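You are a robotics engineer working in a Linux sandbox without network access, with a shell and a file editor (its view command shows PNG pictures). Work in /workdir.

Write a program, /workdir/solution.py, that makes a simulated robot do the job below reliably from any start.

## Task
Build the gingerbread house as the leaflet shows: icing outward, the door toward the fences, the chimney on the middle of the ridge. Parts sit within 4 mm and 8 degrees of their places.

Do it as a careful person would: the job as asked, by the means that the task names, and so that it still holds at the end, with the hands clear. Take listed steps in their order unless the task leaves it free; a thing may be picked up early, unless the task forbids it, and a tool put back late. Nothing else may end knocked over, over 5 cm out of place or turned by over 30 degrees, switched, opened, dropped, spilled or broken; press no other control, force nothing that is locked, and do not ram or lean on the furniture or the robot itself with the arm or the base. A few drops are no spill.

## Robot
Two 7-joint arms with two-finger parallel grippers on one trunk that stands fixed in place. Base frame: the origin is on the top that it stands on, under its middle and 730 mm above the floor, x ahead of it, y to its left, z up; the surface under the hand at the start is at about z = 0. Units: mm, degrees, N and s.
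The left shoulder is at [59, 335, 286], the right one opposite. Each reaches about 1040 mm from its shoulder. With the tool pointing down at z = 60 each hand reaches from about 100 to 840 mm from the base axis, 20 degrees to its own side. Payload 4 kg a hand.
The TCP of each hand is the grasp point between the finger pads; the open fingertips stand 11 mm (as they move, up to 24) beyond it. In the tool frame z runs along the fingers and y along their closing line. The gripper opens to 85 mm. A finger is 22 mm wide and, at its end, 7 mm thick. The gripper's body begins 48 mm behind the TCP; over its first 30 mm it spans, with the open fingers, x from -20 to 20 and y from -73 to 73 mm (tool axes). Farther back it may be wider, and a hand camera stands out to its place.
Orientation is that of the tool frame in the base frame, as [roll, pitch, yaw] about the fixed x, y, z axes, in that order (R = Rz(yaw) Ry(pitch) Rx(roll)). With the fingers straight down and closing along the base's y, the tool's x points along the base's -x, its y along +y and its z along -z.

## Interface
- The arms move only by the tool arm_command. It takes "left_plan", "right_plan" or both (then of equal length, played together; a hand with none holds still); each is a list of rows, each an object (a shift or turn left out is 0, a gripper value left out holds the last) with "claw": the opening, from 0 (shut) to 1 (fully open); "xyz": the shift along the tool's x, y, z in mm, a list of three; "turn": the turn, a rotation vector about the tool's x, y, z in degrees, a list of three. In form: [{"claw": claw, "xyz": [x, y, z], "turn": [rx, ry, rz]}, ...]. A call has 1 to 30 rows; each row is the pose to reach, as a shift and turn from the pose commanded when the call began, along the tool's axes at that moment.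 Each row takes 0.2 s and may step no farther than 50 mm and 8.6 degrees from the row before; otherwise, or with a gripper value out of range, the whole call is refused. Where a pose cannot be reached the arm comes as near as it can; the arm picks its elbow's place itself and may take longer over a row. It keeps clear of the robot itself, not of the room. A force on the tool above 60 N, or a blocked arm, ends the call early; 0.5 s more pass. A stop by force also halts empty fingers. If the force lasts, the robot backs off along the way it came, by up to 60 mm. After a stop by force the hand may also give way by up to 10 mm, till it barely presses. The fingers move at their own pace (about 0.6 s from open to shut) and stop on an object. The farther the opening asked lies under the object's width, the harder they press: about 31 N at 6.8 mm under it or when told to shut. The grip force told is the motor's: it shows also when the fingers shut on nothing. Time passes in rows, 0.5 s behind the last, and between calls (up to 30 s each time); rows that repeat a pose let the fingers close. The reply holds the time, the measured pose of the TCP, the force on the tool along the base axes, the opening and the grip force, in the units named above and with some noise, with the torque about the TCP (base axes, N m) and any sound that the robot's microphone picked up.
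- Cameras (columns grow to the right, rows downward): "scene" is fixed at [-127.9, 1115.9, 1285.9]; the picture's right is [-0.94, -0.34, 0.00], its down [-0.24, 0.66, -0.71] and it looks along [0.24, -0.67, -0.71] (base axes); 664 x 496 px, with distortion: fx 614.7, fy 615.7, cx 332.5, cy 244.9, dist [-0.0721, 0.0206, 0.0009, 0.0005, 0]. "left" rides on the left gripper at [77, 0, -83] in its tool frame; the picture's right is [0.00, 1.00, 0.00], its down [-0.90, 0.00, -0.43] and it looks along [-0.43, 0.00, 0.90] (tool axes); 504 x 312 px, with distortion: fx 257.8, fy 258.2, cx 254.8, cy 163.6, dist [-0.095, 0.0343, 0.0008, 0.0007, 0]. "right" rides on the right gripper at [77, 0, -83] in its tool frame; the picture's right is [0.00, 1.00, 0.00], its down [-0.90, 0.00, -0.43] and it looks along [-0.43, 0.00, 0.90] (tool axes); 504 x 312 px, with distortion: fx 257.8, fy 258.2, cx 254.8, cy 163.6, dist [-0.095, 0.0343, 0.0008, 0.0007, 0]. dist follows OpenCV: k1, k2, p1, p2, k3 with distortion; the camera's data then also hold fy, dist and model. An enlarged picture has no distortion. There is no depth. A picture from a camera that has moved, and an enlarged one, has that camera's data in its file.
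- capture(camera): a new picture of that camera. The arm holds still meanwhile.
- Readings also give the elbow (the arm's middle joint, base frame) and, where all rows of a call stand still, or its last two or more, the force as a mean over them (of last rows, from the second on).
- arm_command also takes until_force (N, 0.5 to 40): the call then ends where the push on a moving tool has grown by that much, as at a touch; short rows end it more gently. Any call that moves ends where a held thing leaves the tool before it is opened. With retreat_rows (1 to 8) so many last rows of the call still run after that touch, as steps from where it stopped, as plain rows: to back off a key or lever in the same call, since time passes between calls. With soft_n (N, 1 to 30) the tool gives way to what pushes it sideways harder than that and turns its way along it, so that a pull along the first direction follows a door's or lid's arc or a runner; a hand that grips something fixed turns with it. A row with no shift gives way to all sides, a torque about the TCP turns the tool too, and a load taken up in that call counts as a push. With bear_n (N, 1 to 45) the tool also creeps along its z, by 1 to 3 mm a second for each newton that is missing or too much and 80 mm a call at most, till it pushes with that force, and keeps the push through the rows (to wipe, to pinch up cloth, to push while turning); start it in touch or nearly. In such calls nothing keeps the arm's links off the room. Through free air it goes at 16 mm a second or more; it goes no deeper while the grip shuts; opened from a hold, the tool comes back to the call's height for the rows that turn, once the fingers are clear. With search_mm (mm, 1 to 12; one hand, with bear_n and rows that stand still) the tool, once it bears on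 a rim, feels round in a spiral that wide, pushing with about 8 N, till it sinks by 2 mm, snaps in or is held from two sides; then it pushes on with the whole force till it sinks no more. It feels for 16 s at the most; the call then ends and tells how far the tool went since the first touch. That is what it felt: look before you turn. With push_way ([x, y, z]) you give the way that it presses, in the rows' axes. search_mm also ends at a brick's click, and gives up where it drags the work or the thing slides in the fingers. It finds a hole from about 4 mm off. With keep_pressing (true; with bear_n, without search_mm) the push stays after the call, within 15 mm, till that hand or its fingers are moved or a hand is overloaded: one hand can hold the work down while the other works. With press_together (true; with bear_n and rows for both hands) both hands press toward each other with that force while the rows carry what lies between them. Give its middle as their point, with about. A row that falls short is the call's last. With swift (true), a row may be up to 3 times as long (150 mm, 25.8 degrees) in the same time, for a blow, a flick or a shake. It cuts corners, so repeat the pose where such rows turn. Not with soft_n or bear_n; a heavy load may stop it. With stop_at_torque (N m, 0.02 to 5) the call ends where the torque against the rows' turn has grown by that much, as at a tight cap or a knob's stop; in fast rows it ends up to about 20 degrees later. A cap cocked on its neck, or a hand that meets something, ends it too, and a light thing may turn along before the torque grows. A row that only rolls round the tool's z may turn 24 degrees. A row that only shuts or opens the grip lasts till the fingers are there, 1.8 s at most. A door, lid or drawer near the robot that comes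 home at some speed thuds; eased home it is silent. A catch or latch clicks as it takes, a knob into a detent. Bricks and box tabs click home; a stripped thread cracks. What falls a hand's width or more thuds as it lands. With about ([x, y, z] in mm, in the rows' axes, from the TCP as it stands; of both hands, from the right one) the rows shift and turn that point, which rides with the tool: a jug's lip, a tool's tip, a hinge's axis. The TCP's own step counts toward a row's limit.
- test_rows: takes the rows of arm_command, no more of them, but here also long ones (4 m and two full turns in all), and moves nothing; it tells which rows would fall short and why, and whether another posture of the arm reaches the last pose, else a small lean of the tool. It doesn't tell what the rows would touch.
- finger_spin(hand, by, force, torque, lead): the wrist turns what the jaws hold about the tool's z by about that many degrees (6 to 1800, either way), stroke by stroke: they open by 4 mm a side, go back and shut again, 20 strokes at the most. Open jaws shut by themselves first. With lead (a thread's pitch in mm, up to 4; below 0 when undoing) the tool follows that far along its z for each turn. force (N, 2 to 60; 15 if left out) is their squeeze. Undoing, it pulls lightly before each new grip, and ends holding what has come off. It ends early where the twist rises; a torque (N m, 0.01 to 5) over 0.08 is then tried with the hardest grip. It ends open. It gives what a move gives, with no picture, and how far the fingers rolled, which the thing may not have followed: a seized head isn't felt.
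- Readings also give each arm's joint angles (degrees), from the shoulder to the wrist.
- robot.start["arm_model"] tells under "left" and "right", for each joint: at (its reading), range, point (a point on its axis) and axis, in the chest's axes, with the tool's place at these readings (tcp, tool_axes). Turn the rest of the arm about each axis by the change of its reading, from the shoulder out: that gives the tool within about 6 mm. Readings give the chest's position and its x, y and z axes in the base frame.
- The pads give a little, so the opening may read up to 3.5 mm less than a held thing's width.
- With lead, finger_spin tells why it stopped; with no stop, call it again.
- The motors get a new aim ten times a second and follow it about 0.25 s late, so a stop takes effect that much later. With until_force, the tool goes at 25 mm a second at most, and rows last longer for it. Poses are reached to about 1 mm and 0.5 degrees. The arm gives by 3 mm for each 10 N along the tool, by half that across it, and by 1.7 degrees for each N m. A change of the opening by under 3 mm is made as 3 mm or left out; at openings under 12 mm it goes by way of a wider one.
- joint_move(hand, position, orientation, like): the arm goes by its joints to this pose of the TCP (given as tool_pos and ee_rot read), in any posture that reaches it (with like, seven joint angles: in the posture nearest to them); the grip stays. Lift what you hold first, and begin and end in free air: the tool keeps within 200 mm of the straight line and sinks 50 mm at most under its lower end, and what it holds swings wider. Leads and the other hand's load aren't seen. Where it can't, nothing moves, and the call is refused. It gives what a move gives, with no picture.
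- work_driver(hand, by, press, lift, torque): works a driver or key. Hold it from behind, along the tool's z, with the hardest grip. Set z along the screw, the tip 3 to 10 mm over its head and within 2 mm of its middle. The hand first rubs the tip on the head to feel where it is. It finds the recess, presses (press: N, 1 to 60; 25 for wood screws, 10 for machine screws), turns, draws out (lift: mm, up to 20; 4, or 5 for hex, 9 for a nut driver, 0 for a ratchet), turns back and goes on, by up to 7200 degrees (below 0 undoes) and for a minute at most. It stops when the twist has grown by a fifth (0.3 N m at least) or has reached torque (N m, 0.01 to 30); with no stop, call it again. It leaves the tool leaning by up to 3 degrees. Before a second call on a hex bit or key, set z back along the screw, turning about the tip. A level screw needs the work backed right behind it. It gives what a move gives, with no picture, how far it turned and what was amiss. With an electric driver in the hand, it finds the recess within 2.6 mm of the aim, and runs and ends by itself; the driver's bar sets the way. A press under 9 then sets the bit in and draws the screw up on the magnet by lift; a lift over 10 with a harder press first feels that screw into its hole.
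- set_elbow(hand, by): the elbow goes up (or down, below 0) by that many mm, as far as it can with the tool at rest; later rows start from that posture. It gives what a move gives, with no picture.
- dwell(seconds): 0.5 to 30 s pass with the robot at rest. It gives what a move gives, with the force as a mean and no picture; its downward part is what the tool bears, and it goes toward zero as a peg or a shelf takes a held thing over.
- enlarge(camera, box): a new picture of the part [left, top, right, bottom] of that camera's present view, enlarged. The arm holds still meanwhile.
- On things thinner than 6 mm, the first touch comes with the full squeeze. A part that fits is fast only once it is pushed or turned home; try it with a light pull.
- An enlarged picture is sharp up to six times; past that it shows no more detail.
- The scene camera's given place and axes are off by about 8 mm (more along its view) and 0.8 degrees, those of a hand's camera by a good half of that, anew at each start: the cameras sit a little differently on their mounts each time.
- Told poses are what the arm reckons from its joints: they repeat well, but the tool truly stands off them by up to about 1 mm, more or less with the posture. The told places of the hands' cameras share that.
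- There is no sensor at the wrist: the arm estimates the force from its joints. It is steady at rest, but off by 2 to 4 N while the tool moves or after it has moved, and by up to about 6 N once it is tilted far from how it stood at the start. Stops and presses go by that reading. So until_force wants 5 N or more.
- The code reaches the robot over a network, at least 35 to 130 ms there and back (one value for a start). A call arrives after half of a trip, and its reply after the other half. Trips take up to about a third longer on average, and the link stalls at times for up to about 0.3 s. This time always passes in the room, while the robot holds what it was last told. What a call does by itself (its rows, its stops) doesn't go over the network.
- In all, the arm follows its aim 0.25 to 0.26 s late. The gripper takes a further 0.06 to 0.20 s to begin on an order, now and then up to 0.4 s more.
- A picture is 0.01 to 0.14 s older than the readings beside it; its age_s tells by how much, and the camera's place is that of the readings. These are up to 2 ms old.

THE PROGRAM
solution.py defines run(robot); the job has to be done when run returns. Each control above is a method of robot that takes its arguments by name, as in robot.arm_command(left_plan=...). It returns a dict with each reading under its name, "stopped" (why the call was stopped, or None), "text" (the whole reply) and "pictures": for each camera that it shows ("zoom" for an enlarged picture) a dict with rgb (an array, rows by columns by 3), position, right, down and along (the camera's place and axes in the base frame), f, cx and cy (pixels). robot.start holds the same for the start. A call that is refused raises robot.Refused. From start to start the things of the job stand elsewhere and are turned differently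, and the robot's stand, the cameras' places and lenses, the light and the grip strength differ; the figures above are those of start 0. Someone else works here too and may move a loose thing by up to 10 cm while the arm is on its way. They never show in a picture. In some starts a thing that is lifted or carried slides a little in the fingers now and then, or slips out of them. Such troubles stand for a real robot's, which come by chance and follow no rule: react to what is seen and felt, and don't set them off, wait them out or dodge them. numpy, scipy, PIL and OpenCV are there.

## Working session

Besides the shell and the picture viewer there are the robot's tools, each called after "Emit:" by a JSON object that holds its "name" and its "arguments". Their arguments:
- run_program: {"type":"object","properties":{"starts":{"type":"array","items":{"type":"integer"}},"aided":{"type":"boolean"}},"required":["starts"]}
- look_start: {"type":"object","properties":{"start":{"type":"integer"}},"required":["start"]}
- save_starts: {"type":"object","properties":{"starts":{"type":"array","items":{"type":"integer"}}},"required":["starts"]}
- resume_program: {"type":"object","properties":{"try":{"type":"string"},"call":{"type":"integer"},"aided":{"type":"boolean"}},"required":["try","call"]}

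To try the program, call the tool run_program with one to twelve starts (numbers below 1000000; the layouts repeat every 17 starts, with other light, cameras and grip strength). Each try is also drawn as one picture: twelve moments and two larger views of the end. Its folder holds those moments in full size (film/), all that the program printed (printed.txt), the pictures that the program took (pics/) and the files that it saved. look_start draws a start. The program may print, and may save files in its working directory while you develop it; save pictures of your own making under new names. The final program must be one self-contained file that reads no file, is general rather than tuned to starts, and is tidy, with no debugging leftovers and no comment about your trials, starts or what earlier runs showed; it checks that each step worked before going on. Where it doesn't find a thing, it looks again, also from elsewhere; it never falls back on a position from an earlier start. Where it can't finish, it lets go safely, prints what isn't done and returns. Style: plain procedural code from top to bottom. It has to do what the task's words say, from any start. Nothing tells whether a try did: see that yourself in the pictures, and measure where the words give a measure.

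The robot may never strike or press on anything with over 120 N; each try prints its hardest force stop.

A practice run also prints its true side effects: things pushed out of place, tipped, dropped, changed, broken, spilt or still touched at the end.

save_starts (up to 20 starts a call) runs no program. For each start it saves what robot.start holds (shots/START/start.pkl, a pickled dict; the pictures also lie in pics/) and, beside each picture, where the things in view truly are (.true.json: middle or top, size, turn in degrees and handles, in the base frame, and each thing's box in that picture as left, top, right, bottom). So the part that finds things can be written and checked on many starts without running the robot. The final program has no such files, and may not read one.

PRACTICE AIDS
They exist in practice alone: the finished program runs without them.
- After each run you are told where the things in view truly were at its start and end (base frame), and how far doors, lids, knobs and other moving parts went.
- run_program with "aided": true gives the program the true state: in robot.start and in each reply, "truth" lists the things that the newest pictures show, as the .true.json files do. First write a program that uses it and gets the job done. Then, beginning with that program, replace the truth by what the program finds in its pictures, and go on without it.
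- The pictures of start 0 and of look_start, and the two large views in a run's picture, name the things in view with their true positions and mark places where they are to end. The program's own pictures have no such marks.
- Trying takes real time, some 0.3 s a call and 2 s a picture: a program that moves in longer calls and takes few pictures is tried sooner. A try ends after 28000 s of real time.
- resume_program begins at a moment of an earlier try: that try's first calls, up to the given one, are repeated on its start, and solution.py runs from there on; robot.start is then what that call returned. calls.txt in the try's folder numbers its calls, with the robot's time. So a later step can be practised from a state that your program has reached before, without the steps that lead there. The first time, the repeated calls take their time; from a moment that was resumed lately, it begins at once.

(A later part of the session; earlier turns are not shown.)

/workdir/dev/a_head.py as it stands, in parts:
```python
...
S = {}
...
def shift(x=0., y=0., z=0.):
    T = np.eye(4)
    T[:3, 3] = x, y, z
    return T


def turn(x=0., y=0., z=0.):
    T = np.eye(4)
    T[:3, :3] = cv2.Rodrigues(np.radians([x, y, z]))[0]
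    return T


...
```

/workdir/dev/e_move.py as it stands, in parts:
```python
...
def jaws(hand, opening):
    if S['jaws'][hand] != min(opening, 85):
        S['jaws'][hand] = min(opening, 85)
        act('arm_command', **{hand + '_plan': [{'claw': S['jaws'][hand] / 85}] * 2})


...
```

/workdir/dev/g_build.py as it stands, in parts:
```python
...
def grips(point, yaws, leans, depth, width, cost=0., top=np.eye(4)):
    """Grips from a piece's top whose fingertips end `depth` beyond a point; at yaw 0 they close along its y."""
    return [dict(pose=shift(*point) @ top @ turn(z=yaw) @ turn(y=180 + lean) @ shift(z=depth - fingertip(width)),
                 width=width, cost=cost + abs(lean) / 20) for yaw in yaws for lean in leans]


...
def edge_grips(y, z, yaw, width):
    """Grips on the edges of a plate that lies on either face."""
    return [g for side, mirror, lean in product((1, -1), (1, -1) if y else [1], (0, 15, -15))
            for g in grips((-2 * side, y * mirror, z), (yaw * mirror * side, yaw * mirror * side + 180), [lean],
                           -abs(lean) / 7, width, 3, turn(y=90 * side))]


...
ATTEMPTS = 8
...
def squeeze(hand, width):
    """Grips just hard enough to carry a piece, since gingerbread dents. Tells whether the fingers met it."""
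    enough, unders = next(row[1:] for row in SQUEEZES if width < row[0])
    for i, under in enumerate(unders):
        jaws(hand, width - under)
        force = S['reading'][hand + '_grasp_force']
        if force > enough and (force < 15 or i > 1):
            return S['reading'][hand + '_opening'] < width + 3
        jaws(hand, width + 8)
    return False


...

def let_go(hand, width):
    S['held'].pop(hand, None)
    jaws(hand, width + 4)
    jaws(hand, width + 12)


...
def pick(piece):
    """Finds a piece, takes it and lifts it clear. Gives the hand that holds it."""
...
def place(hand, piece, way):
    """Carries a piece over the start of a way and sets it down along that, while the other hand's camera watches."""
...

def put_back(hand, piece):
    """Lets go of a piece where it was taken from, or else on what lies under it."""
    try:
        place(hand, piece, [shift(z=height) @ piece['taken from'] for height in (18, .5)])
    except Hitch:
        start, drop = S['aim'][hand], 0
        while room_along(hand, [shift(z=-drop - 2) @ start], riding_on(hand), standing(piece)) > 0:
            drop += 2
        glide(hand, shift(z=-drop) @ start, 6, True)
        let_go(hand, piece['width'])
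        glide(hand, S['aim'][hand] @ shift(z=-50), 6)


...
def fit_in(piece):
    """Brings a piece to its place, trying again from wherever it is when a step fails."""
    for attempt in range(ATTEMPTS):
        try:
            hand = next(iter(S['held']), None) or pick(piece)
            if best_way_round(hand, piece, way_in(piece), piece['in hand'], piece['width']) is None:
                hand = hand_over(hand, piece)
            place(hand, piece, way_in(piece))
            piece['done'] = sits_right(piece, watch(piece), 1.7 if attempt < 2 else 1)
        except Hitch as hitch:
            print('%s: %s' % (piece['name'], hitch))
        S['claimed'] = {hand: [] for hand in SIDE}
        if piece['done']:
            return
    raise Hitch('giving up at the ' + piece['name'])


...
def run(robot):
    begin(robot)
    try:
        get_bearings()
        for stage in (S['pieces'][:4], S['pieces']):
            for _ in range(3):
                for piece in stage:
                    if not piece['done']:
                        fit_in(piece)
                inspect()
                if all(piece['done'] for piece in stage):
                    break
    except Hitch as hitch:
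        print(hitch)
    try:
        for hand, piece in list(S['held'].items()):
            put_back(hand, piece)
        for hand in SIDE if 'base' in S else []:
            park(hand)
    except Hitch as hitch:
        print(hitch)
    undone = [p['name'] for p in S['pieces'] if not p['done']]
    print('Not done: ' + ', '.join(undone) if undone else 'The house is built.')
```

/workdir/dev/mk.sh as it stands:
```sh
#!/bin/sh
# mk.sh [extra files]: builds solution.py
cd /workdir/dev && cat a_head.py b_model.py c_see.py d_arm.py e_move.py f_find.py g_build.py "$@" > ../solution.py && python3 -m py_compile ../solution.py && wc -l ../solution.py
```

```bash
cd /workdir/dev; cat f_find.py; cat z_log.py; cat rep.py tr.py
```

```text
# ---------------------------------------------------------------- looking

def robot_balls():
    return np.vstack([STAND, *map(arm_balls, SIDE)])


def eye_of(hand, T):
    return T @ S['eye'][hand] @ step_of(S['mount'][hand])


def snap(hand, point=None, radius=0.):
    """A view from a hand's camera: the whole picture, or what lies within radius of a point, enlarged."""
    if point is not None:
        lens, p = S['robot'].start['pictures'][hand], put(inv(eye_of(hand, tool(hand))), point)
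        slant, size = p[:2] / max(p[2], 20), np.array(lens['rgb'].shape[1::-1])
        bend = np.polyval([lens['dist'][1], lens['dist'][0], 1], min(slant @ slant, 1.5))
        half = np.minimum(max(radius * lens['f'] / max(p[2], 20), 42), size / 2)
        mid = np.clip(slant * bend * lens['f'] + [lens['cx'], lens['cy']], half, size - half)
        if half[0] < size[0] * .4:
            box = np.r_[mid - half, mid + half].round().astype(int).tolist()
            return make_view(S['robot'].enlarge(camera=hand, box=box)['pictures']['zoom'], hand, robot_balls())
    return make_view(S['robot'].capture(camera=hand)['pictures'][hand], hand, robot_balls())


def go_look(hand, point, merit, reaches=(260, 330), rolls=range(0, 360, 45)):
    """Takes a hand's camera to the free place around a point that has the most merit for the least travel."""
    now, mount, options = np.array(S['reading'][hand + '_joint angles']), turn(x=-12) @ inv(S['eye'][hand]), []
    for reach, rise, around in product(reaches, (25, 40, 55, 70, 84), range(0, 360, 20)):
        sight = shift(*point) @ turn(z=around) @ turn(y=90 + rise) @ shift(z=-reach)
        poses = [sight @ turn(z=roll) @ mount for roll in rolls]
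        poses = [(T, q) for T in poses for q in [forward(hand, T)] if q is not None]
        if poses:
            worth = merit(sight[:3, 3])
            options += [(np.abs(q - now).max() / 250 - worth, T, q) for T, q in poses]
    scene = riding_on(hand), standing(), rest_of_robot(hand)
    free = (T for _, T, q in sorted(options, key=lambda o: o[0]) if gaps(hand, [q], *scene)[0] > 30)
    for i, T in enumerate(islice(free, 16)):
        stops = route(hand, T, 300 if i % 4 == 3 else 40)
        if stops:
            return follow(hand, stops)
    raise Hitch('no free place to look from')


def look_along(hand, point, around, rise, reach, rolls=range(0, 360, 45)):
    """Looks at a point as nearly as can be in the given direction."""
    way = (turn(z=around) @ turn(y=90 + rise))[:3, 2]
    go_look(hand, point, lambda eye: -angle(point - eye, way) / 10, [reach], rolls)


def insight(kind, T, eye, solids, balls):
    """How much a view from eye would tell about each of a piece's shifts and turns."""
    m = MODELS[kind]
    E, local, across = (a[::2] for a in facing_edges(kind, put(inv(T), eye)))
    lifted = local + np.where(E[:, 12:13] == OUTLINE, across * .8, E[:, 6:9] * .5)
    seen = ~hidden(put(T, lifted), {'camera': shift(*eye), 'balls': balls}, solids_of(kind, T) + solids)
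    J = np.c_[across, np.cross(local - m['mid'], across) / m['radius']][seen]
    return J.T @ J * min(1, 250 / np.linalg.norm(eye - T[:3, 3]))


def look_at(hand, kind, T, solids, eyes=(), balls=None):
    """Goes where a piece shows best, given the places that it is already seen from."""
    balls = np.vstack([STAND, arm_balls(OTHER[hand])]) if balls is None else balls
    solids = [(s, at) for s, at in solids if np.linalg.norm(at[:3, 3] - T[:3, 3]) < 260]
    known = np.eye(6) + sum(insight(kind, T, eye, solids, balls) for eye in eyes)
    go_look(hand, middle(kind, T), lambda eye: np.linalg.slogdet(known + insight(kind, T, eye, solids, balls))[1] / 4)


def middle(kind, T):
    return put(T, MODELS[kind]['mid'])


def close_up(hand, kind, T):
    return snap(hand, middle(kind, T), MODELS[kind]['radius'] + 30)


def anchored(view, solids):
    """Corrects a view's camera so that the base shows just where it is taken to be."""
    seen = fit('base', S['bases'][view['hand']], [view], solids[1:], (1.2, 1.2, 1.2, .2, .2, .2), (4, 2.5, 1.5), view['camera'])[0]
    view['camera'] = S['base'] @ inv(seen) @ view['camera']
    return view


def agreement(kind, T, views, solids, share):
    """How sure a fit is, from 0 to 1. Colours change with the light, so they count less where the edges fit well."""
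    return share * max(soft(looks_right(kind, T, views, solids), 0, .5), soft(share, .7, 1))


def best_fit(kind, starts, views, solids, slack, about=None):
    """Fits from one start after another until a fit is good. Gives the best pose and how sure it is."""
    best = None, -1.
    for T in starts:
        T, share, count = fit(kind, T, views, solids, slack, about=about)
        sure = agreement(kind, T, views, solids, share) * soft(count, 5, 25)
        if sure > best[1] + .1:
            best = T, sure
        if best[1] > .65:
            break
    return best


# ---------------------------------------------------------------- finding

def find_base():
    """Finds the base in the first pictures, or else from higher up and farther out."""
    views = [make_view(S['robot'].start['pictures'][hand], hand, robot_balls()) for hand in SIDE]
    for move in (shift(-90, 0, 80), shift(-50, 0, 80), shift(x=180), None):
        for _, T in sweep('base', resting('base', np.eye(4), BOARD, range(0, 360, 4)), views, [], (150, 600, -225, 225), 4):
            fits = [fit('base', T, [v], [], (15, 15, 10, 1, 1, 5), (14, 8, 5, 3, 2, 1.5)) for v in views]
            T, share, count = max(fits, key=lambda f: f[1] * min(f[2], 200))
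            if share > .8 and count > 100:
                return shift(*T[:2, 3], BOARD + 22) @ turn(z=np.degrees(np.arctan2(T[1, 0], T[0, 0])))
        if move is not None:
            for hand in SIDE:
                glide(hand, move @ S['aim'][hand], 30)
            views = [snap(hand) for hand in SIDE]
    raise Hitch('the base is nowhere to be seen')


def calibrate_camera(hand):
    """Looks at the base from several sides. Gives the base as this hand sees it."""
    views = []
    for sides in (((0, 55), (60, 84), (100, 55), (180, 70), (260, 70)), ((220, 55), (140, 70), (40, 55))):
        for around, rise in sides:
            look_along(hand, S['base'][:3, 3], around * SIDE[hand], rise, 300, [90])
            views.append(snap(hand))
        white_balance(hand, views, S['base'])
        base, share = calibrate(hand, views, S['base'])
        if share > .6:
            return base
    raise Hitch('the %s camera does not show the base well enough' % hand)


def survey(hand, turned=0):
    """Views of a hand's half of the work space."""
    side, views = SIDE[hand], []
    for x, y, around, rise in ((-100, 180, 180, 84), (-110, 370, 180, 84), (75, 265, 15, 55)):
        point = put(S['base'], [x, y * side, -10])
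        look_along(hand, point, (around + turned) * side, rise, 340)
        views += [snap(hand), snap(hand, point, 130)]
    return views


def upright(kind, T):
    """Whether a piece stands in a rack or a slot."""
    return kind in FOOT and T[2, 2] > .98


def rack_under(kind, T):
    s = block(oblong(-10, 10, -FOOT[kind] - 7, FOOT[kind] + 7), 0, 14, WHITE, 0)
    return [(s, T @ s['at'])]


def laid_out(kind):
    """The poses in which a piece may be waiting."""
    if kind == 'roof':
        return resting(kind, np.eye(4), BOARD - 4, range(0, 180, 5))
    if kind == 'chimney':
        return resting(kind, np.eye(4), BOARD, range(0, 180, 15)) + resting(kind, turn(x=90), 2, range(0, 360, 10))
    return resting(kind, np.eye(4), BOARD, [apart(np.eye(4), S['base'])[5]])


def anyhow(kind, floors=(BOARD - 2,)):
    """The poses in which a piece may be found after it has fallen or been moved."""
    tips = TIPS.get(kind, [turn(y=90), turn(y=-90)])
    return laid_out(kind) + [T for tip, floor in product(tips, floors) for T in resting(kind, tip, floor, range(0, 360, 8))]


def likely(kind, rests, views, region, count):
    """The likeliest poses of a piece in some views, each with a rating, the best first."""
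    solids, found = standing(), []
    for score, T in sweep(kind, rests, views, solids, region, count + 4):
        racked = upright(kind, T)
        near = solids + (rack_under(kind, T) if racked else [])
        T, share, _ = fit(kind, T, views, near, (8, 8, .5, .5, .5, 3) if racked else (8, 8, 6, 8, 8, 8))
        found.append((10 * score * share * looks_right(kind, T, views, near), T))
    return sorted(found, key=lambda f: -f[0])


def work_space():
    x, y = S['base'][:2, 3]
    return x - 250, x + 175, y - 450, y + 450


def take_stock(views):
    """Gives each piece the pose that the views suggest; of two alike, the one on its own side."""
    for kind in ('roof', 'wall', 'door gable', 'window gable', 'fir', 'lamp', 'fence', 'chimney'):
        pieces = [p for p in S['pieces'] if p['kind'] == kind]
        found = [T for rating, T in likely(kind, laid_out(kind), views, work_space(), len(pieces)) if rating > .5]
        for piece, T in zip(pieces, sorted(found[:len(pieces)], key=lambda T: -T[1, 3])):
            piece['T'] = T
            S['fixed'] += rack_under(kind, T) if kind in FOOT else []


def nearer_hand(point):
    return 'left' if point[1] > 0 else 'right'


def square_at(kind, T, reach):
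    x, y, _ = middle(kind, T)
    return x - reach, x + reach, y - reach, y + reach


def guesses(kind, T, views, solids):
    """Poses to start a fit from: the given one, those beside it, and what a search around it turns up."""
    for d in ((0, 0, 0), (6, 0, 0), (-6, 0, 0), (0, 6, 0), (0, -6, 0)):
        yield shift(*d) @ T
    for _, found in sweep(kind, anyhow(kind, FLOORS), views, solids, square_at(kind, T, 74), 3):
        yield found


def confirm(piece, T):
    """Looks closely whether a piece is at or near a pose. If so, sets its pose and gives the views."""
    kind, solids, views = piece['kind'], standing(piece), []
    hand = nearer_hand(middle(kind, T))
    park(OTHER[hand])
    jaws(hand, 85)
    for enough in (.3, .4):
        look_at(hand, kind, T, solids, [v['camera'][:3, 3] for v in views])
        views.append(close_up(hand, kind, T))
        T, sure = best_fit(kind, guesses(kind, T, views, solids), views, solids, (6, 6, 6, 8, 8, 8))
        if sure < enough:
            return None
    piece['T'] = T
    return views


def look_around(hand, point):
    """Views of what lies around a point on the board."""
    views = []
    for way, rise in ((180, 84), (60 * SIDE[hand], 55)):
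        look_along(hand, point, way, rise, 340)
        views += [snap(hand), snap(hand, point, 130)]
    return views


def search(piece):
    """Searches for a piece, first around where it was last seen. Gives close views of it, or None."""
    kind, last, found = piece['kind'], piece['last seen'], []
    first = nearer_hand(middle(kind, last))
    for hand, turned, enough in ((first, None, 1), (first, 0, 1), (OTHER[first], 0, .5), (first, 70, .5), (OTHER[first], 70, .15)):
        park(OTHER[hand])
        jaws(hand, 85)
        if turned is None:
            views = look_around(hand, middle(kind, last) * [1, 1, 0] + BOARD * UP)
            found += likely(kind, anyhow(kind, FLOORS), views, square_at(kind, last, 149), 2)
        else:
            found += likely(kind, anyhow(kind), survey(hand, turned), work_space(), 1)
        found.sort(key=lambda f: -f[0])
        for _ in range(3):
            views = found and found[0][0] > enough and confirm(piece, found.pop(0)[1])
            if views:
                return views


def locate(piece):
    """Makes sure where a piece is; while that is unknown, the arms keep high. Gives close views of it."""
    views = piece['T'] is not None and confirm(piece, piece['T'])
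    if not views:
        if piece['T'] is not None:
            piece['last seen'], piece['T'] = piece['T'], None
        S['unseen'] = True
        try:
            views = search(piece)
        finally:
            S['unseen'] = False
    if not views:
        raise Hitch('it is nowhere to be seen')
    return views


# ================================================================ development logging
import pickle as _pk, time as _tm, traceback as _tb
np.set_printoptions(precision=1, suppress=True, linewidth=200)
_L = {'f': None, 'truth': [], 'views': [], 'n': 0}
_NAME = {'wall': 'gingerbread wall', 'fir': 'gingerbread fir', 'fence': 'gingerbread fence', 'roof': 'gingerbread roof',
         'chimney': 'gingerbread chimney', 'lamp': 'candy lamp', 'base': 'slotted base'}
def _log(*a):
    if _L['f'] is None: _L['f'] = open('log.txt', 'w'); _L['t0'] = _tm.time(); _L['d'] = open('dump.pkl', 'wb')
    print('%4.0f' % S['reading']['t'], *a, file=_L['f'], flush=True)
def _dump(tag, **k):
    if _L['f'] is None: _log('')
    _pk.dump(dict(tag=tag, t=S['reading']['t'], **k), _L['d']); _L['d'].flush()
def _state():
    return {k: v for k, v in S.items() if k not in ('robot', 'reading')}
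def _true(kind, T):
    c = [t for t in _L['truth'] if t['name'] == _NAME.get(kind, kind)]
    if not c or T is None: return ''
    t = min(c, key=lambda t: np.linalg.norm(middle(kind, T) - t['centre']))
    return 'true %s yaw %.0f tilt %.0f err %s' % ([int(x) for x in t['centre']], t['yaw'], t['tilt'], middle(kind, T) - t['centre'])
def _pose(kind, T):
    return '%s %s' % (middle(kind, T), Rotation.from_matrix(T[:3, :3]).as_euler('xyz', degrees=True))
class _Robot:
    def __init__(s, r): s.r, s.start, s.Refused = r, r.start, r.Refused
    def __getattr__(s, name):
        def call(**k):
            try: out = getattr(s.r, name)(**k)
            except s.r.Refused as e:
                _log('REFUSED', name, str(e)[:200]); raise
            _L['n'] += 1
            if out.get('truth'): _L['truth'] = out['truth']
            extra = [l for l in out.get('text', '').split('\n') if l.startswith(('heard', 'hardest', 'stopped'))]
            extra = [l for l in extra if not l.startswith('hardest') or l != _L.get('hard')]
            for l in extra:
                if l.startswith('hardest'): _L['hard'] = l
            if extra: _log('  #%d' % _L['n'], name, [l[:110] for l in extra])
            return out
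        return call
def _wrap(name):
    def deco(f):
        old = globals()[name]
        globals()[name] = lambda *a, **k: f(old, *a, **k)
    return deco
@_wrap('make_view')
def _(old, picture, hand, balls):
    v = old(picture, hand, balls); v['id'] = len(_L['views']); _L['views'].append(0)
    _dump('view', id=v['id'], hand=hand, balls=balls.astype(np.float32), pic={**picture, 'rgb': cv2.imencode('.png', picture['rgb'])[1]}, truth=_L['truth'])
    return v
@_wrap('best_fit')
def _(old, kind, starts, views, solids, slack, about=None):
    used = []
    T, sure = old(kind, (used.append(s) or s for s in starts), views, solids, slack, about); starts = used
    _dump('fit', kind=kind, starts=starts, views=[(v['id'], v['camera']) for v in views], slack=slack, about=about, T=T, sure=sure, state=_state())
    _L['fit'] = 'v%s n%d sure %.2f moved %s' % ([v['id'] for v in views], len(starts), sure, apart(starts[0], T))
    return T, sure
@_wrap('calibrate')
def _(old, hand, views, base):
    b, share = old(hand, views, base); _log('calibrate', hand, '%.2f' % share, S['mount'][hand], apart(np.eye(4), b), _true('base', b)); return b, share
@_wrap('take_stock')
def _(old, views):
    _dump('stock', views=[(v['id'], v['camera']) for v in views], state=_state())
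    old(views)
    for p in S['pieces']: _log('stock', p['name'], p['T'] is not None and _pose(p['kind'], p['T']))
@_wrap('likely')
def _(old, kind, rests, views, region, count):
    _dump('likely', kind=kind, views=[(v['id'], v['camera']) for v in views], state=_state())
    out = old(kind, rests, views, region, count); _log('  likely', kind, ['%.2f %s' % (r, middle(kind, T).round().astype(int)) for r, T in out[:4]]); return out
@_wrap('confirm')
def _(old, piece, T):
    out = old(piece, T); _log('  confirm', bool(out), _L.get('fit'), _true(piece['kind'], piece['T'] if out else T)); return out
@_wrap('choose_grip')
def _(old, piece):
    r = old(piece)
    if r: Z = piece['T'] @ r[1]['pose']; _log('  grip', r[0], 'w', r[1]['width'], 'lean %.0f yaw %.0f' % (angle(r[1]['pose'][:3, 2], -UP), np.degrees(np.arctan2(Z[1, 0], Z[0, 0]))))
    return r
@_wrap('still_there')
def _(old, hand, piece, views):
    T = piece['T']; out = old(hand, piece, views); _log('  still', out, 'v%d' % (len(_L['views']) - 1), apart(T, piece['T']), _true(piece['kind'], piece['T'])); return out
@_wrap('squeeze')
def _(old, hand, width):
    out = old(hand, width); _log('  squeeze', out, S['jaws'][hand], S['reading'][hand + '_opening'], S['reading'][hand + '_grasp_force']); return out
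@_wrap('measure_held')
def _(old, hand, piece):
    try: old(hand, piece)
    finally: _log('    held', _L.get('fit'), '| goal', apart(goal_of(piece) @ min(MODELS[piece['kind']]['same'], key=lambda s: np.linalg.norm(apart(goal_of(piece) @ s, piece['T'])[3:])), piece['T']), _true(piece['kind'], piece['T']))
@_wrap('line_up')
def _(old, hand, piece, target, slack):
    out = old(hand, piece, target, slack); _log('  lined', out, apart(target, piece['T'])); return out
@_wrap('sink')
def _(old, hand, piece, above, goal):
    out = old(hand, piece, above, goal); _log('  sink', piece['name'], out, apart(goal, piece['T']), S['reading'][hand + '_grasp_force']); return out
@_wrap('hand_over')
def _(old, hand, piece):
    _log('  HANDOVER', piece['name'], 'call', _L['n']); return old(hand, piece)
@_wrap('inspect')
def _(old):
    _log('== inspect call', _L['n']); _dump('piece', name='inspect', call=_L['n'], state=_state()); return old()
@_wrap('sits_right')
def _(old, piece, views, spare):
    out = old(piece, views, spare); _log('  sits', piece['name'], out, np.array(off_place(piece)), _L.get('fit'), _true(piece['kind'], piece['T'])); return out
@_wrap('fit_in')
def _(old, piece):
    _log('==', piece['name'], 'call', _L['n'], 'real %.0f' % (_tm.time() - _L['t0'])); _dump('piece', name=piece['name'], call=_L['n'], state=_state()); return old(piece)
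_init = Hitch.__init__
def _hitch(self, *a): _log('  HITCH', *a); _init(self, *a)
Hitch.__init__ = _hitch
@_wrap('run')
def _(old, robot):
    try: old(_Robot(robot))
    except Exception:
        _log('CRASH', _tb.format_exc()); raise
    _log('END', [p['name'] for p in S['pieces'] if not p['done']], 'real %.0f' % (_tm.time() - _L['t0']))
# short report of a run: rep.py PREFIX
import sys,glob,re
for d in sorted(glob.glob(f'/workdir/runs/{sys.argv[1]}_start*'),key=lambda d:int(d.split('start')[1])):
    L=open(d+'/log.txt').read().split('\n'); name=''; ev=[]; sits=[]
    for l in L:
        p=l.split()
        if len(p)>2 and p[1]=='==': name=' '.join(p[2:p.index('call')])
        if 'HITCH' in l or 'CRASH' in l or 'REFUSED' in l: ev.append('%s[%s] %s'%(name,p[0],' '.join(p[2:])[:40]))
        if re.search(r'sits .* False',l): ev.append('%s[%s] %s'%(name,p[0],' '.join(p[1:])[:42]))
        if re.search(r'sink .* False',l): ev.append('%s[%s] sinkF'%(name,p[0]))
        if 'confirm False' in l: ev.append('%s[%s] confF'%(name,p[0]))
        if 'heard' in l: ev.append('%s[%s] %s'%(name,p[0],l[l.index('heard'):][:40]))
    print(d.split('/')[-1],L[-2][:60],'|','; '.join(ev))
# changes of true positions of placed pieces over time
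exec(open('/workdir/dev/t.py').read())
for run in sys.argv[1:]:
    D=load(run); last={}; name=''; out=[]
    B=[t['centre'] for d in D if d['tag']=='view' for t in d['truth'] if t['name']=='slotted base'][0]
    for d in D:
        if d['tag']=='piece': name=d['name']; done={p['kind'] for p in d['state']['pieces'] if p['done']}-{p['kind'] for p in d['state']['pieces'] if not p['done']}
        if d['tag']=='view' and name:
            for t in d['truth']:
                k=KIND.get(t['name'])
                if k in done and k in('roof','chimney','door gable'):
                    key=(k,t['centre'][1]>B[1] if k=='roof' else 0); c=tuple(int(x) for x in np.array(t['centre'])-B)[:2]
                    if key in last and last[key]!=c: out.append('%s[%.0f v%d] %s %s>%s'%(name,d['t'],d['id'],k[:4],last[key],c))
                    last[key]=c
    print(run,'; '.join(out).replace(', ',','))
```

```bash
cd /workdir/dev; python3 - <<'E'
s=open('g_build.py').read()
s=s.replace('''    for i, under in enumerate(unders):
        jaws(hand, width - under)
        force = S['reading'][hand + '_grasp_force']
        if force > enough and (force < 15 or i > 1):
''','''    for under in unders:
        jaws(hand, width - under)
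        if enough < S['reading'][hand + '_grasp_force'] < 15:
''')
s=s.replace('''    return [g for side, mirror, lean in product((1, -1), (1, -1) if y else [1], (0, 15, -15))
            for g in grips((-2 * side, y * mirror, z), (yaw * mirror * side, yaw * mirror * side + 180), [lean],
                           -abs(lean) / 7, width, 3, turn(y=90 * side))]
''','''    return [g for side, mirror, lean, short in product((1, -1), (1, -1) if y else [1], (0, 15, -15), (0, 1.5))
            for g in grips((-2 * side, y * mirror, z), (yaw * mirror * side, yaw * mirror * side + 180), [lean],
                           -abs(lean) / 7 - short, width, 3 + 3.5 * short, turn(y=90 * side))]
''')
s=s.replace('''def put_back(hand, piece):
    """Lets go of a piece where it was taken from, or else on what lies under it."""
    try:
        place(hand, piece, [shift(z=height) @ piece['taken from'] for height in (18, .5)])
    except Hitch:
''','''def put_back(hand, piece):
    place(hand, piece, [shift(z=height) @ piece['taken from'] for height in (18, .5)])


def lay_down(hand, piece):
    """Lets go of a piece where it was taken from, or else on what lies under it."""
    try:
        put_back(hand, piece)
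    except Hitch:
''')
s=s.replace('''    """Brings a piece to its place, trying again from wherever it is when a step fails."""
    for attempt in range(ATTEMPTS):
        try:
            hand = next(iter(S['held']), None) or pick(piece)
''','''    """Brings a piece to its place. After a hitch it tries again, every other time with a fresh grip."""
    for attempt in range(ATTEMPTS):
        try:
            if holder() and attempt % 2 == 0:
                put_back(holder(), piece)
            hand = holder() or pick(piece)
''')
s=s.replace('''def let_go(hand, width):''','''def holder():
    return next(iter(S['held']), None)


def let_go(hand, width):''')
s=s.replace('''        for hand, piece in list(S['held'].items()):
            put_back(hand, piece)
''','''        for hand, piece in list(S['held'].items()):
            lay_down(hand, piece)
''')
open('g_build.py','w').write(s)
E
./mk.sh z_log.py; cat b_model.py
```

```text
1802 ../solution.py

# ---------------------------------------------------------------- models

BROWN, WHITE, RED, GREEN, YELLOW, ICING, AROUND = range(7)
OUTLINE, STRIPE, PATCH = range(3)
FLAT = turn(z=-90) @ turn(y=-90)


def ring(r, u=0., v=0., n=16):
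    a = np.arange(n) * 2 * np.pi / n
    return np.c_[u + r * np.cos(a), v + r * np.sin(a)]


def oblong(u0, u1, v0, v1):
    return np.array([(u0, v0), (u1, v0), (u1, v1), (u0, v1)], float)


def mirrored(half):
    return np.array(half + [(-u, v) for u, v in half[::-1] if u], float)


def side_normals(outline):
    return unit(np.roll(outline, -1, 0) - outline) @ [[0, -1], [1, 0]]


def slab(outline, half, colour=BROWN, at=np.eye(4), rounded=1.):
    """An outline in (y, z), drawn out along x, with rounded edges. It is kept as a core that swells by `rounded`."""
    after = side_normals(outline)
    before = np.roll(after, 1, 0)
    core = outline - rounded * (before + after) / (1 + (before * after).sum(1, keepdims=True))
    return dict(core=core, half=half - rounded, rounded=rounded, colour=colour, at=at,
                box=np.array([np.r_[-half, outline.min(0)], np.r_[half, outline.max(0)]]))


def block(outline, z0, z1, colour=BROWN, rounded=1.):
    """An outline in (x, y), drawn out along z."""
    return slab(outline, (z1 - z0) / 2, colour, shift(z=(z0 + z1) / 2) @ FLAT, rounded)


def outline_gap(outline, p):
    """Signed distance of 2D points from an outline, below 0 inside."""
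    e = np.roll(outline, -1, 0) - outline
    w = p[:, None] - outline
    off = w - e * np.clip((w * e).sum(-1) / (e * e).sum(-1), 0, 1)[..., None]
    side = e[:, 0] * w[..., 1] - e[:, 1] * w[..., 0]
    above, next_above = w[..., 1] >= 0, w[..., 1] >= e[:, 1]
    winding = (above & ~next_above & (side > 0)).sum(1) - (~above & next_above & (side < 0)).sum(1)
    return np.sqrt((off * off).sum(-1).min(1)) * np.where(winding, -1, 1)


def slab_gap(s, p):
    a, b = outline_gap(s['core'], p[:, 1:]), np.abs(p[:, 0]) - s['half']
    return np.hypot(np.maximum(a, 0), np.maximum(b, 0)) + np.minimum(np.maximum(a, b), 0) - s['rounded']


def along(line, pitch, closed=False):
    """Points and tangents along a 2D line."""
    line = np.array(line, float)
    for a, b in zip(line, np.roll(line, -1, 0) if closed else line[1:]):
        n = max(1, round(np.linalg.norm(b - a) / pitch))
        for i in range(n):
            yield a + (b - a) * (i + .5) / n, unit(b - a)


def spots(outline, pitch, low, high):
    """A grid of 2D points whose distance from the outline lies between low and high."""
    mid, reach = (outline.max(0) + outline.min(0)) / 2, np.ptp(outline, axis=0) / 2 + max(high, 0)
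    u, v = (m + pitch * np.arange(-(r // pitch), r // pitch + 1) for m, r in zip(mid, reach))
    p = np.stack(np.meshgrid(u, v), -1).reshape(-1, 2)
    d = outline_gap(outline, p)
    return p[(d > low) & (d < high)]


def model(slabs, stripes=(), patches=(), faces=(), same=(), pitch=3.):
    """A piece: its slabs, and the icing stripes and coloured patches that each of its iced faces carries.

    A face looks along its own -x. Edges are rows of point, tangent, two face normals, type, colour and size;
    marks are rows of point, normal and colour. same lists the turns that leave the piece looking alike.
    """
    edges, marks, skin = [], [], []
    front = np.array([-1., 0, 0])

    def edge(T, p, t, n1, n2, kind, colour, size):
        R = T[:3, :3]
        edges.append(np.r_[put(T, p), R @ t, R @ n1, R @ n2, kind, colour, size])

    def mark(T, x, points, normal, colour):
        marks.extend(np.r_[put(T, np.r_[x, p]), T[:3, :3] @ normal, colour] for p in points)

    for s in slabs:
        T, o, h, r = s['at'], s['core'], s['half'], s['rounded']
        out = np.c_[np.zeros(len(o)), side_normals(o)]
        for face in (front, -front):
            x = face[0] * h
            for p, t in along(o, pitch, True):
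                edge(T, np.r_[x, p], np.r_[0, t], face, np.array([0, t[1], -t[0]]), OUTLINE, s['colour'], r)
            mark(T, face[0] * (h + r), spots(o, np.ptp(o, axis=0).min() / 7 + 1.5, -1e3, r / 2 - 1.5), face, s['colour'])
            for corner, normal in zip(o, unit(out + face) if r > 2 else []):
                mark(T, x + r * normal[0], [corner + r * normal[1:]], normal, s['colour'])
            skin.extend(np.r_[put(T, np.r_[x, p]), r] for p in [*o, *(p for p, _ in along(o, 14, True) if r < 2)])
        for corner, n1, n2 in zip(o, np.roll(out, 1, 0), out):
            for p, _ in along([(-h, 0), (h, 0)], pitch):
                edge(T, np.r_[p[0], corner], front, n1, n2, OUTLINE, s['colour'], r)
        for p, t in along(o, 8, True):
            for q, _ in along([(-h, 0), (h, 0)], 8):
                mark(T, q[0], [p + r * np.array([t[1], -t[0]])], np.array([0, t[1], -t[0]]), s['colour'])
    plain = np.array(marks)
    marks = []
    for T in faces:
        for line in stripes:
            for p, t in along(line, pitch):
                edge(T, np.r_[-.7, p], np.r_[0, t], front, front, STRIPE, WHITE, 0)
            mark(T, -.7, [p for p, _ in along(line, 2 * pitch)], front, ICING)
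        for o, colour, height in patches:
            for p, t in along(o, pitch, True):
                edge(T, np.r_[-height, p], np.r_[0, t], front, np.array([0, t[1], -t[0]]), PATCH, colour, 0)
            mark(T, -height, spots(o, np.ptp(o, axis=0).min() / 5, -1e3, -1.5), front, colour)
        local = put(inv(T), plain[:, :3])
        bare = np.abs(local[:, 0]) > .1
        drawn = [p for line in stripes for p, _ in along(line, 1)]
        near = np.linalg.norm(local[:, None, 1:] - drawn, axis=-1).min(1) if drawn else np.full(len(local), 9.)
        for o, _, _ in patches:
            near = np.minimum(near, outline_gap(o, local[:, 1:]))
        plain = plain[bare | (near > 3.5)]
    marks = np.array([*plain, *marks])
    free = np.min([slab_gap(s, put(inv(s['at']), marks[:, :3] + marks[:, 3:6] * .5)) for s in slabs], 0) > 0
    skin = np.array(skin)
    mid = ((skin[:, :3] + skin[:, 3:]).max(0) + (skin[:, :3] - skin[:, 3:]).min(0)) / 2
    return dict(slabs=slabs, edges=np.array(edges), marks=marks[free], skin=skin, mid=mid,
                radius=(np.linalg.norm(skin[:, :3] - mid, axis=1) + skin[:, 3]).max(), same=[np.eye(4), *same])


def window(u, v, size):
    h = size / 2
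    frame = oblong(u - h, u + h, v - h, v + h)
    return [[*frame, frame[0]], [(u - h, v), (u + h, v)], [(u, v - h), (u, v + h)]]


def base_model():
    m = model([block(oblong(-107.5, 107.5, -130, 130), -22, 0, WHITE, 0)], pitch=7.)
    holes = [np.array([(-18.9, -60.9), (-11.1, -60.9), (-11.1, -60.4), (81.1, -60.4), (81.1, -60.9), (88.9, -60.9),
                       (88.9, 60.9), (81.1, 60.9), (81.1, 60.4), (-11.1, 60.4), (-11.1, 60.9), (-18.9, 60.9)]),
             oblong(-11.1, 81.1, -52.6, 52.6)[::-1], ring(5.4, -53, 40)]
    for side in (1, -1):
        holes += [oblong(-53.9, -46.1, 98 * side - 9.9, 98 * side + 9.9),
                  oblong(-90.9, -83.1, 55 * side - 35.9, 55 * side + 35.9)]
    rims = [np.r_[p, 0, t, 0, 0, 0, 1, -t[1], t[0], 0, PATCH, WHITE, 0] for o in holes for p, t in along(o, 3.5, True)
            if len(o) != 12 or abs(abs(p[1]) - 60.65) > .01]
    border = [np.r_[p, 0, t, 0, 0, 0, 1, t[1], -t[0], 0, PATCH, WHITE, 0]
              for p, t in along(m['slabs'][0]['core'], 7, True)]
    m['edges'] = np.array(rims + border)
    slots = [np.r_[e[:3] + 3.9 * e[9:12], 0, 0, 1, AROUND] for e in rims[::4]]
    top = [np.r_[e[:3] - 9 * e[9:12], 0, 0, 1, WHITE] for e in rims[::6] + border[::2]]
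    m['marks'] = np.array(top + slots + [np.r_[e[:3] + 9 * e[9:12], 0, 0, 1, AROUND] for e in border[::2]])
    return m


def lamp_model():
    m = model([block(ring(4.75), 0, 62, RED), block(ring(8.8), 58.5, 76, YELLOW, 8.5)],
              same=[turn(z=a) for a in range(30, 360, 30)], pitch=1.5)
    m['marks'][m['marks'][:, 6] == RED, 6] = ICING
    height, bands = m['edges'][:, 2], 17.4 + 8.86 * np.arange(5)
    bare = np.abs(height[:, None] - bands).min(1) > 2.5
    rings = [np.r_[p, z, t, 0, unit(p), 0, unit(p), 0, STRIPE, WHITE, 0] for z in bands for p, t in along(ring(5), 2, True)]
    m['edges'] = np.vstack([m['edges'][bare], rings])
    return m


def make_models():
    face, back = shift(x=-3.5), turn(z=180)
    gable = slab(mirrored([(60, 0), (60, 45.7), (84.4, 72), (77.6, 77.4), (70.5, 68.8), (0, 128)]), 3.5)
    zigzag = [(u + 9.17 * i, v - (u + 9.17 * i) * .839) for i in range(6) for u, v in ((2.6, 120.5), (5.2, 116.7))]
    trim = [zigzag, [(-u, v) for u, v in zigzag]]
    arch = [(17.5, 15), *ring(17.5, 0, 52, 12)[:7], (-17.5, 15)]
    door = np.array([(-15, 15), (15, 15), *ring(15, 0, 52, 12)[:7]])
    lattice = [[(max(-59.5, k - 40), s * (max(-59.5, k - 40) - k)), (min(59.5, k + 40), s * (min(59.5, k + 40) - k))]
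               for k in range(-78, 79, 26) for s in (1, -1)]
    fir = mirrored([(9, 0), (9, 17.8), (24.8, 17.8), (16.8, 38), (20.3, 38), (11.7, 56.5), (15.3, 56.5), (0, 81.7)])
    boughs = mirrored([(22.2, 18), (12.3, 37.7), (17.9, 37.7), (8.2, 56), (12.7, 56), (0, 79.3)])
    baubles = [(ring(2.3, u, v, 6), WHITE, .8) for u, v in ((11, 24), (-11, 24), (0, 43), (0, 62))]
    posts = [[(u, 16), (u, 36)] for u in range(-28, 29, 14)] + [[(-31, 28), (31, 28)]]
    notched = np.array([(-16, 0), (-13, 0), (0, 10.8), (13, 0), (16, 0), (16, 43), (-16, 43)])
    return {
        'base': base_model(),
        'door gable': model([gable], trim + [arch] + window(39, 48, 20) + window(-39, 48, 20),
                            [(door, RED, 2), (ring(6, 0, 98, 12), RED, 1)], [face]),
        'window gable': model([gable], trim + window(0, 50, 32), [(ring(6, 0, 98, 12), GREEN, 1)], [face]),
        'wall': model([slab(oblong(-45, 45, 0, 73), 3.5)], window(20, 40, 24) + window(-20, 40, 24), [], [face]),
        'roof': model([block(oblong(-45.5, 45.5, -65, 65), 0, 7), block(ring(10.7), 1, 25, RED, 4.5)],
                      lattice, [], [shift(z=7) @ turn(y=90)], [back], 4.),
        'chimney': model([slab(notched, 13), block(oblong(-14.5, 14.5, -17.5, 17.5), 43, 47, WHITE)], same=[back], pitch=2.),
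        'fir': model([slab(fir, 3.5)], [], [(boughs, GREEN, .3), *baubles], [face, back @ face], [back]),
        'lamp': lamp_model(),
        'fence': model([slab(oblong(-35, 35, 0, 40), 3.5)], posts, [], [face, back @ face], [back]),
    }


MODELS = make_models()
TIPS = {'roof': [np.eye(4)], 'chimney': [turn(x=90), turn(y=90), turn(x=180)], 'lamp': [turn(y=86.5)],
        'fir': [turn(y=90)], 'fence': [turn(y=90)]}
FOOT = {'door gable': 60, 'window gable': 60, 'wall': 45, 'fence': 35, 'fir': 9, 'lamp': 3}
```

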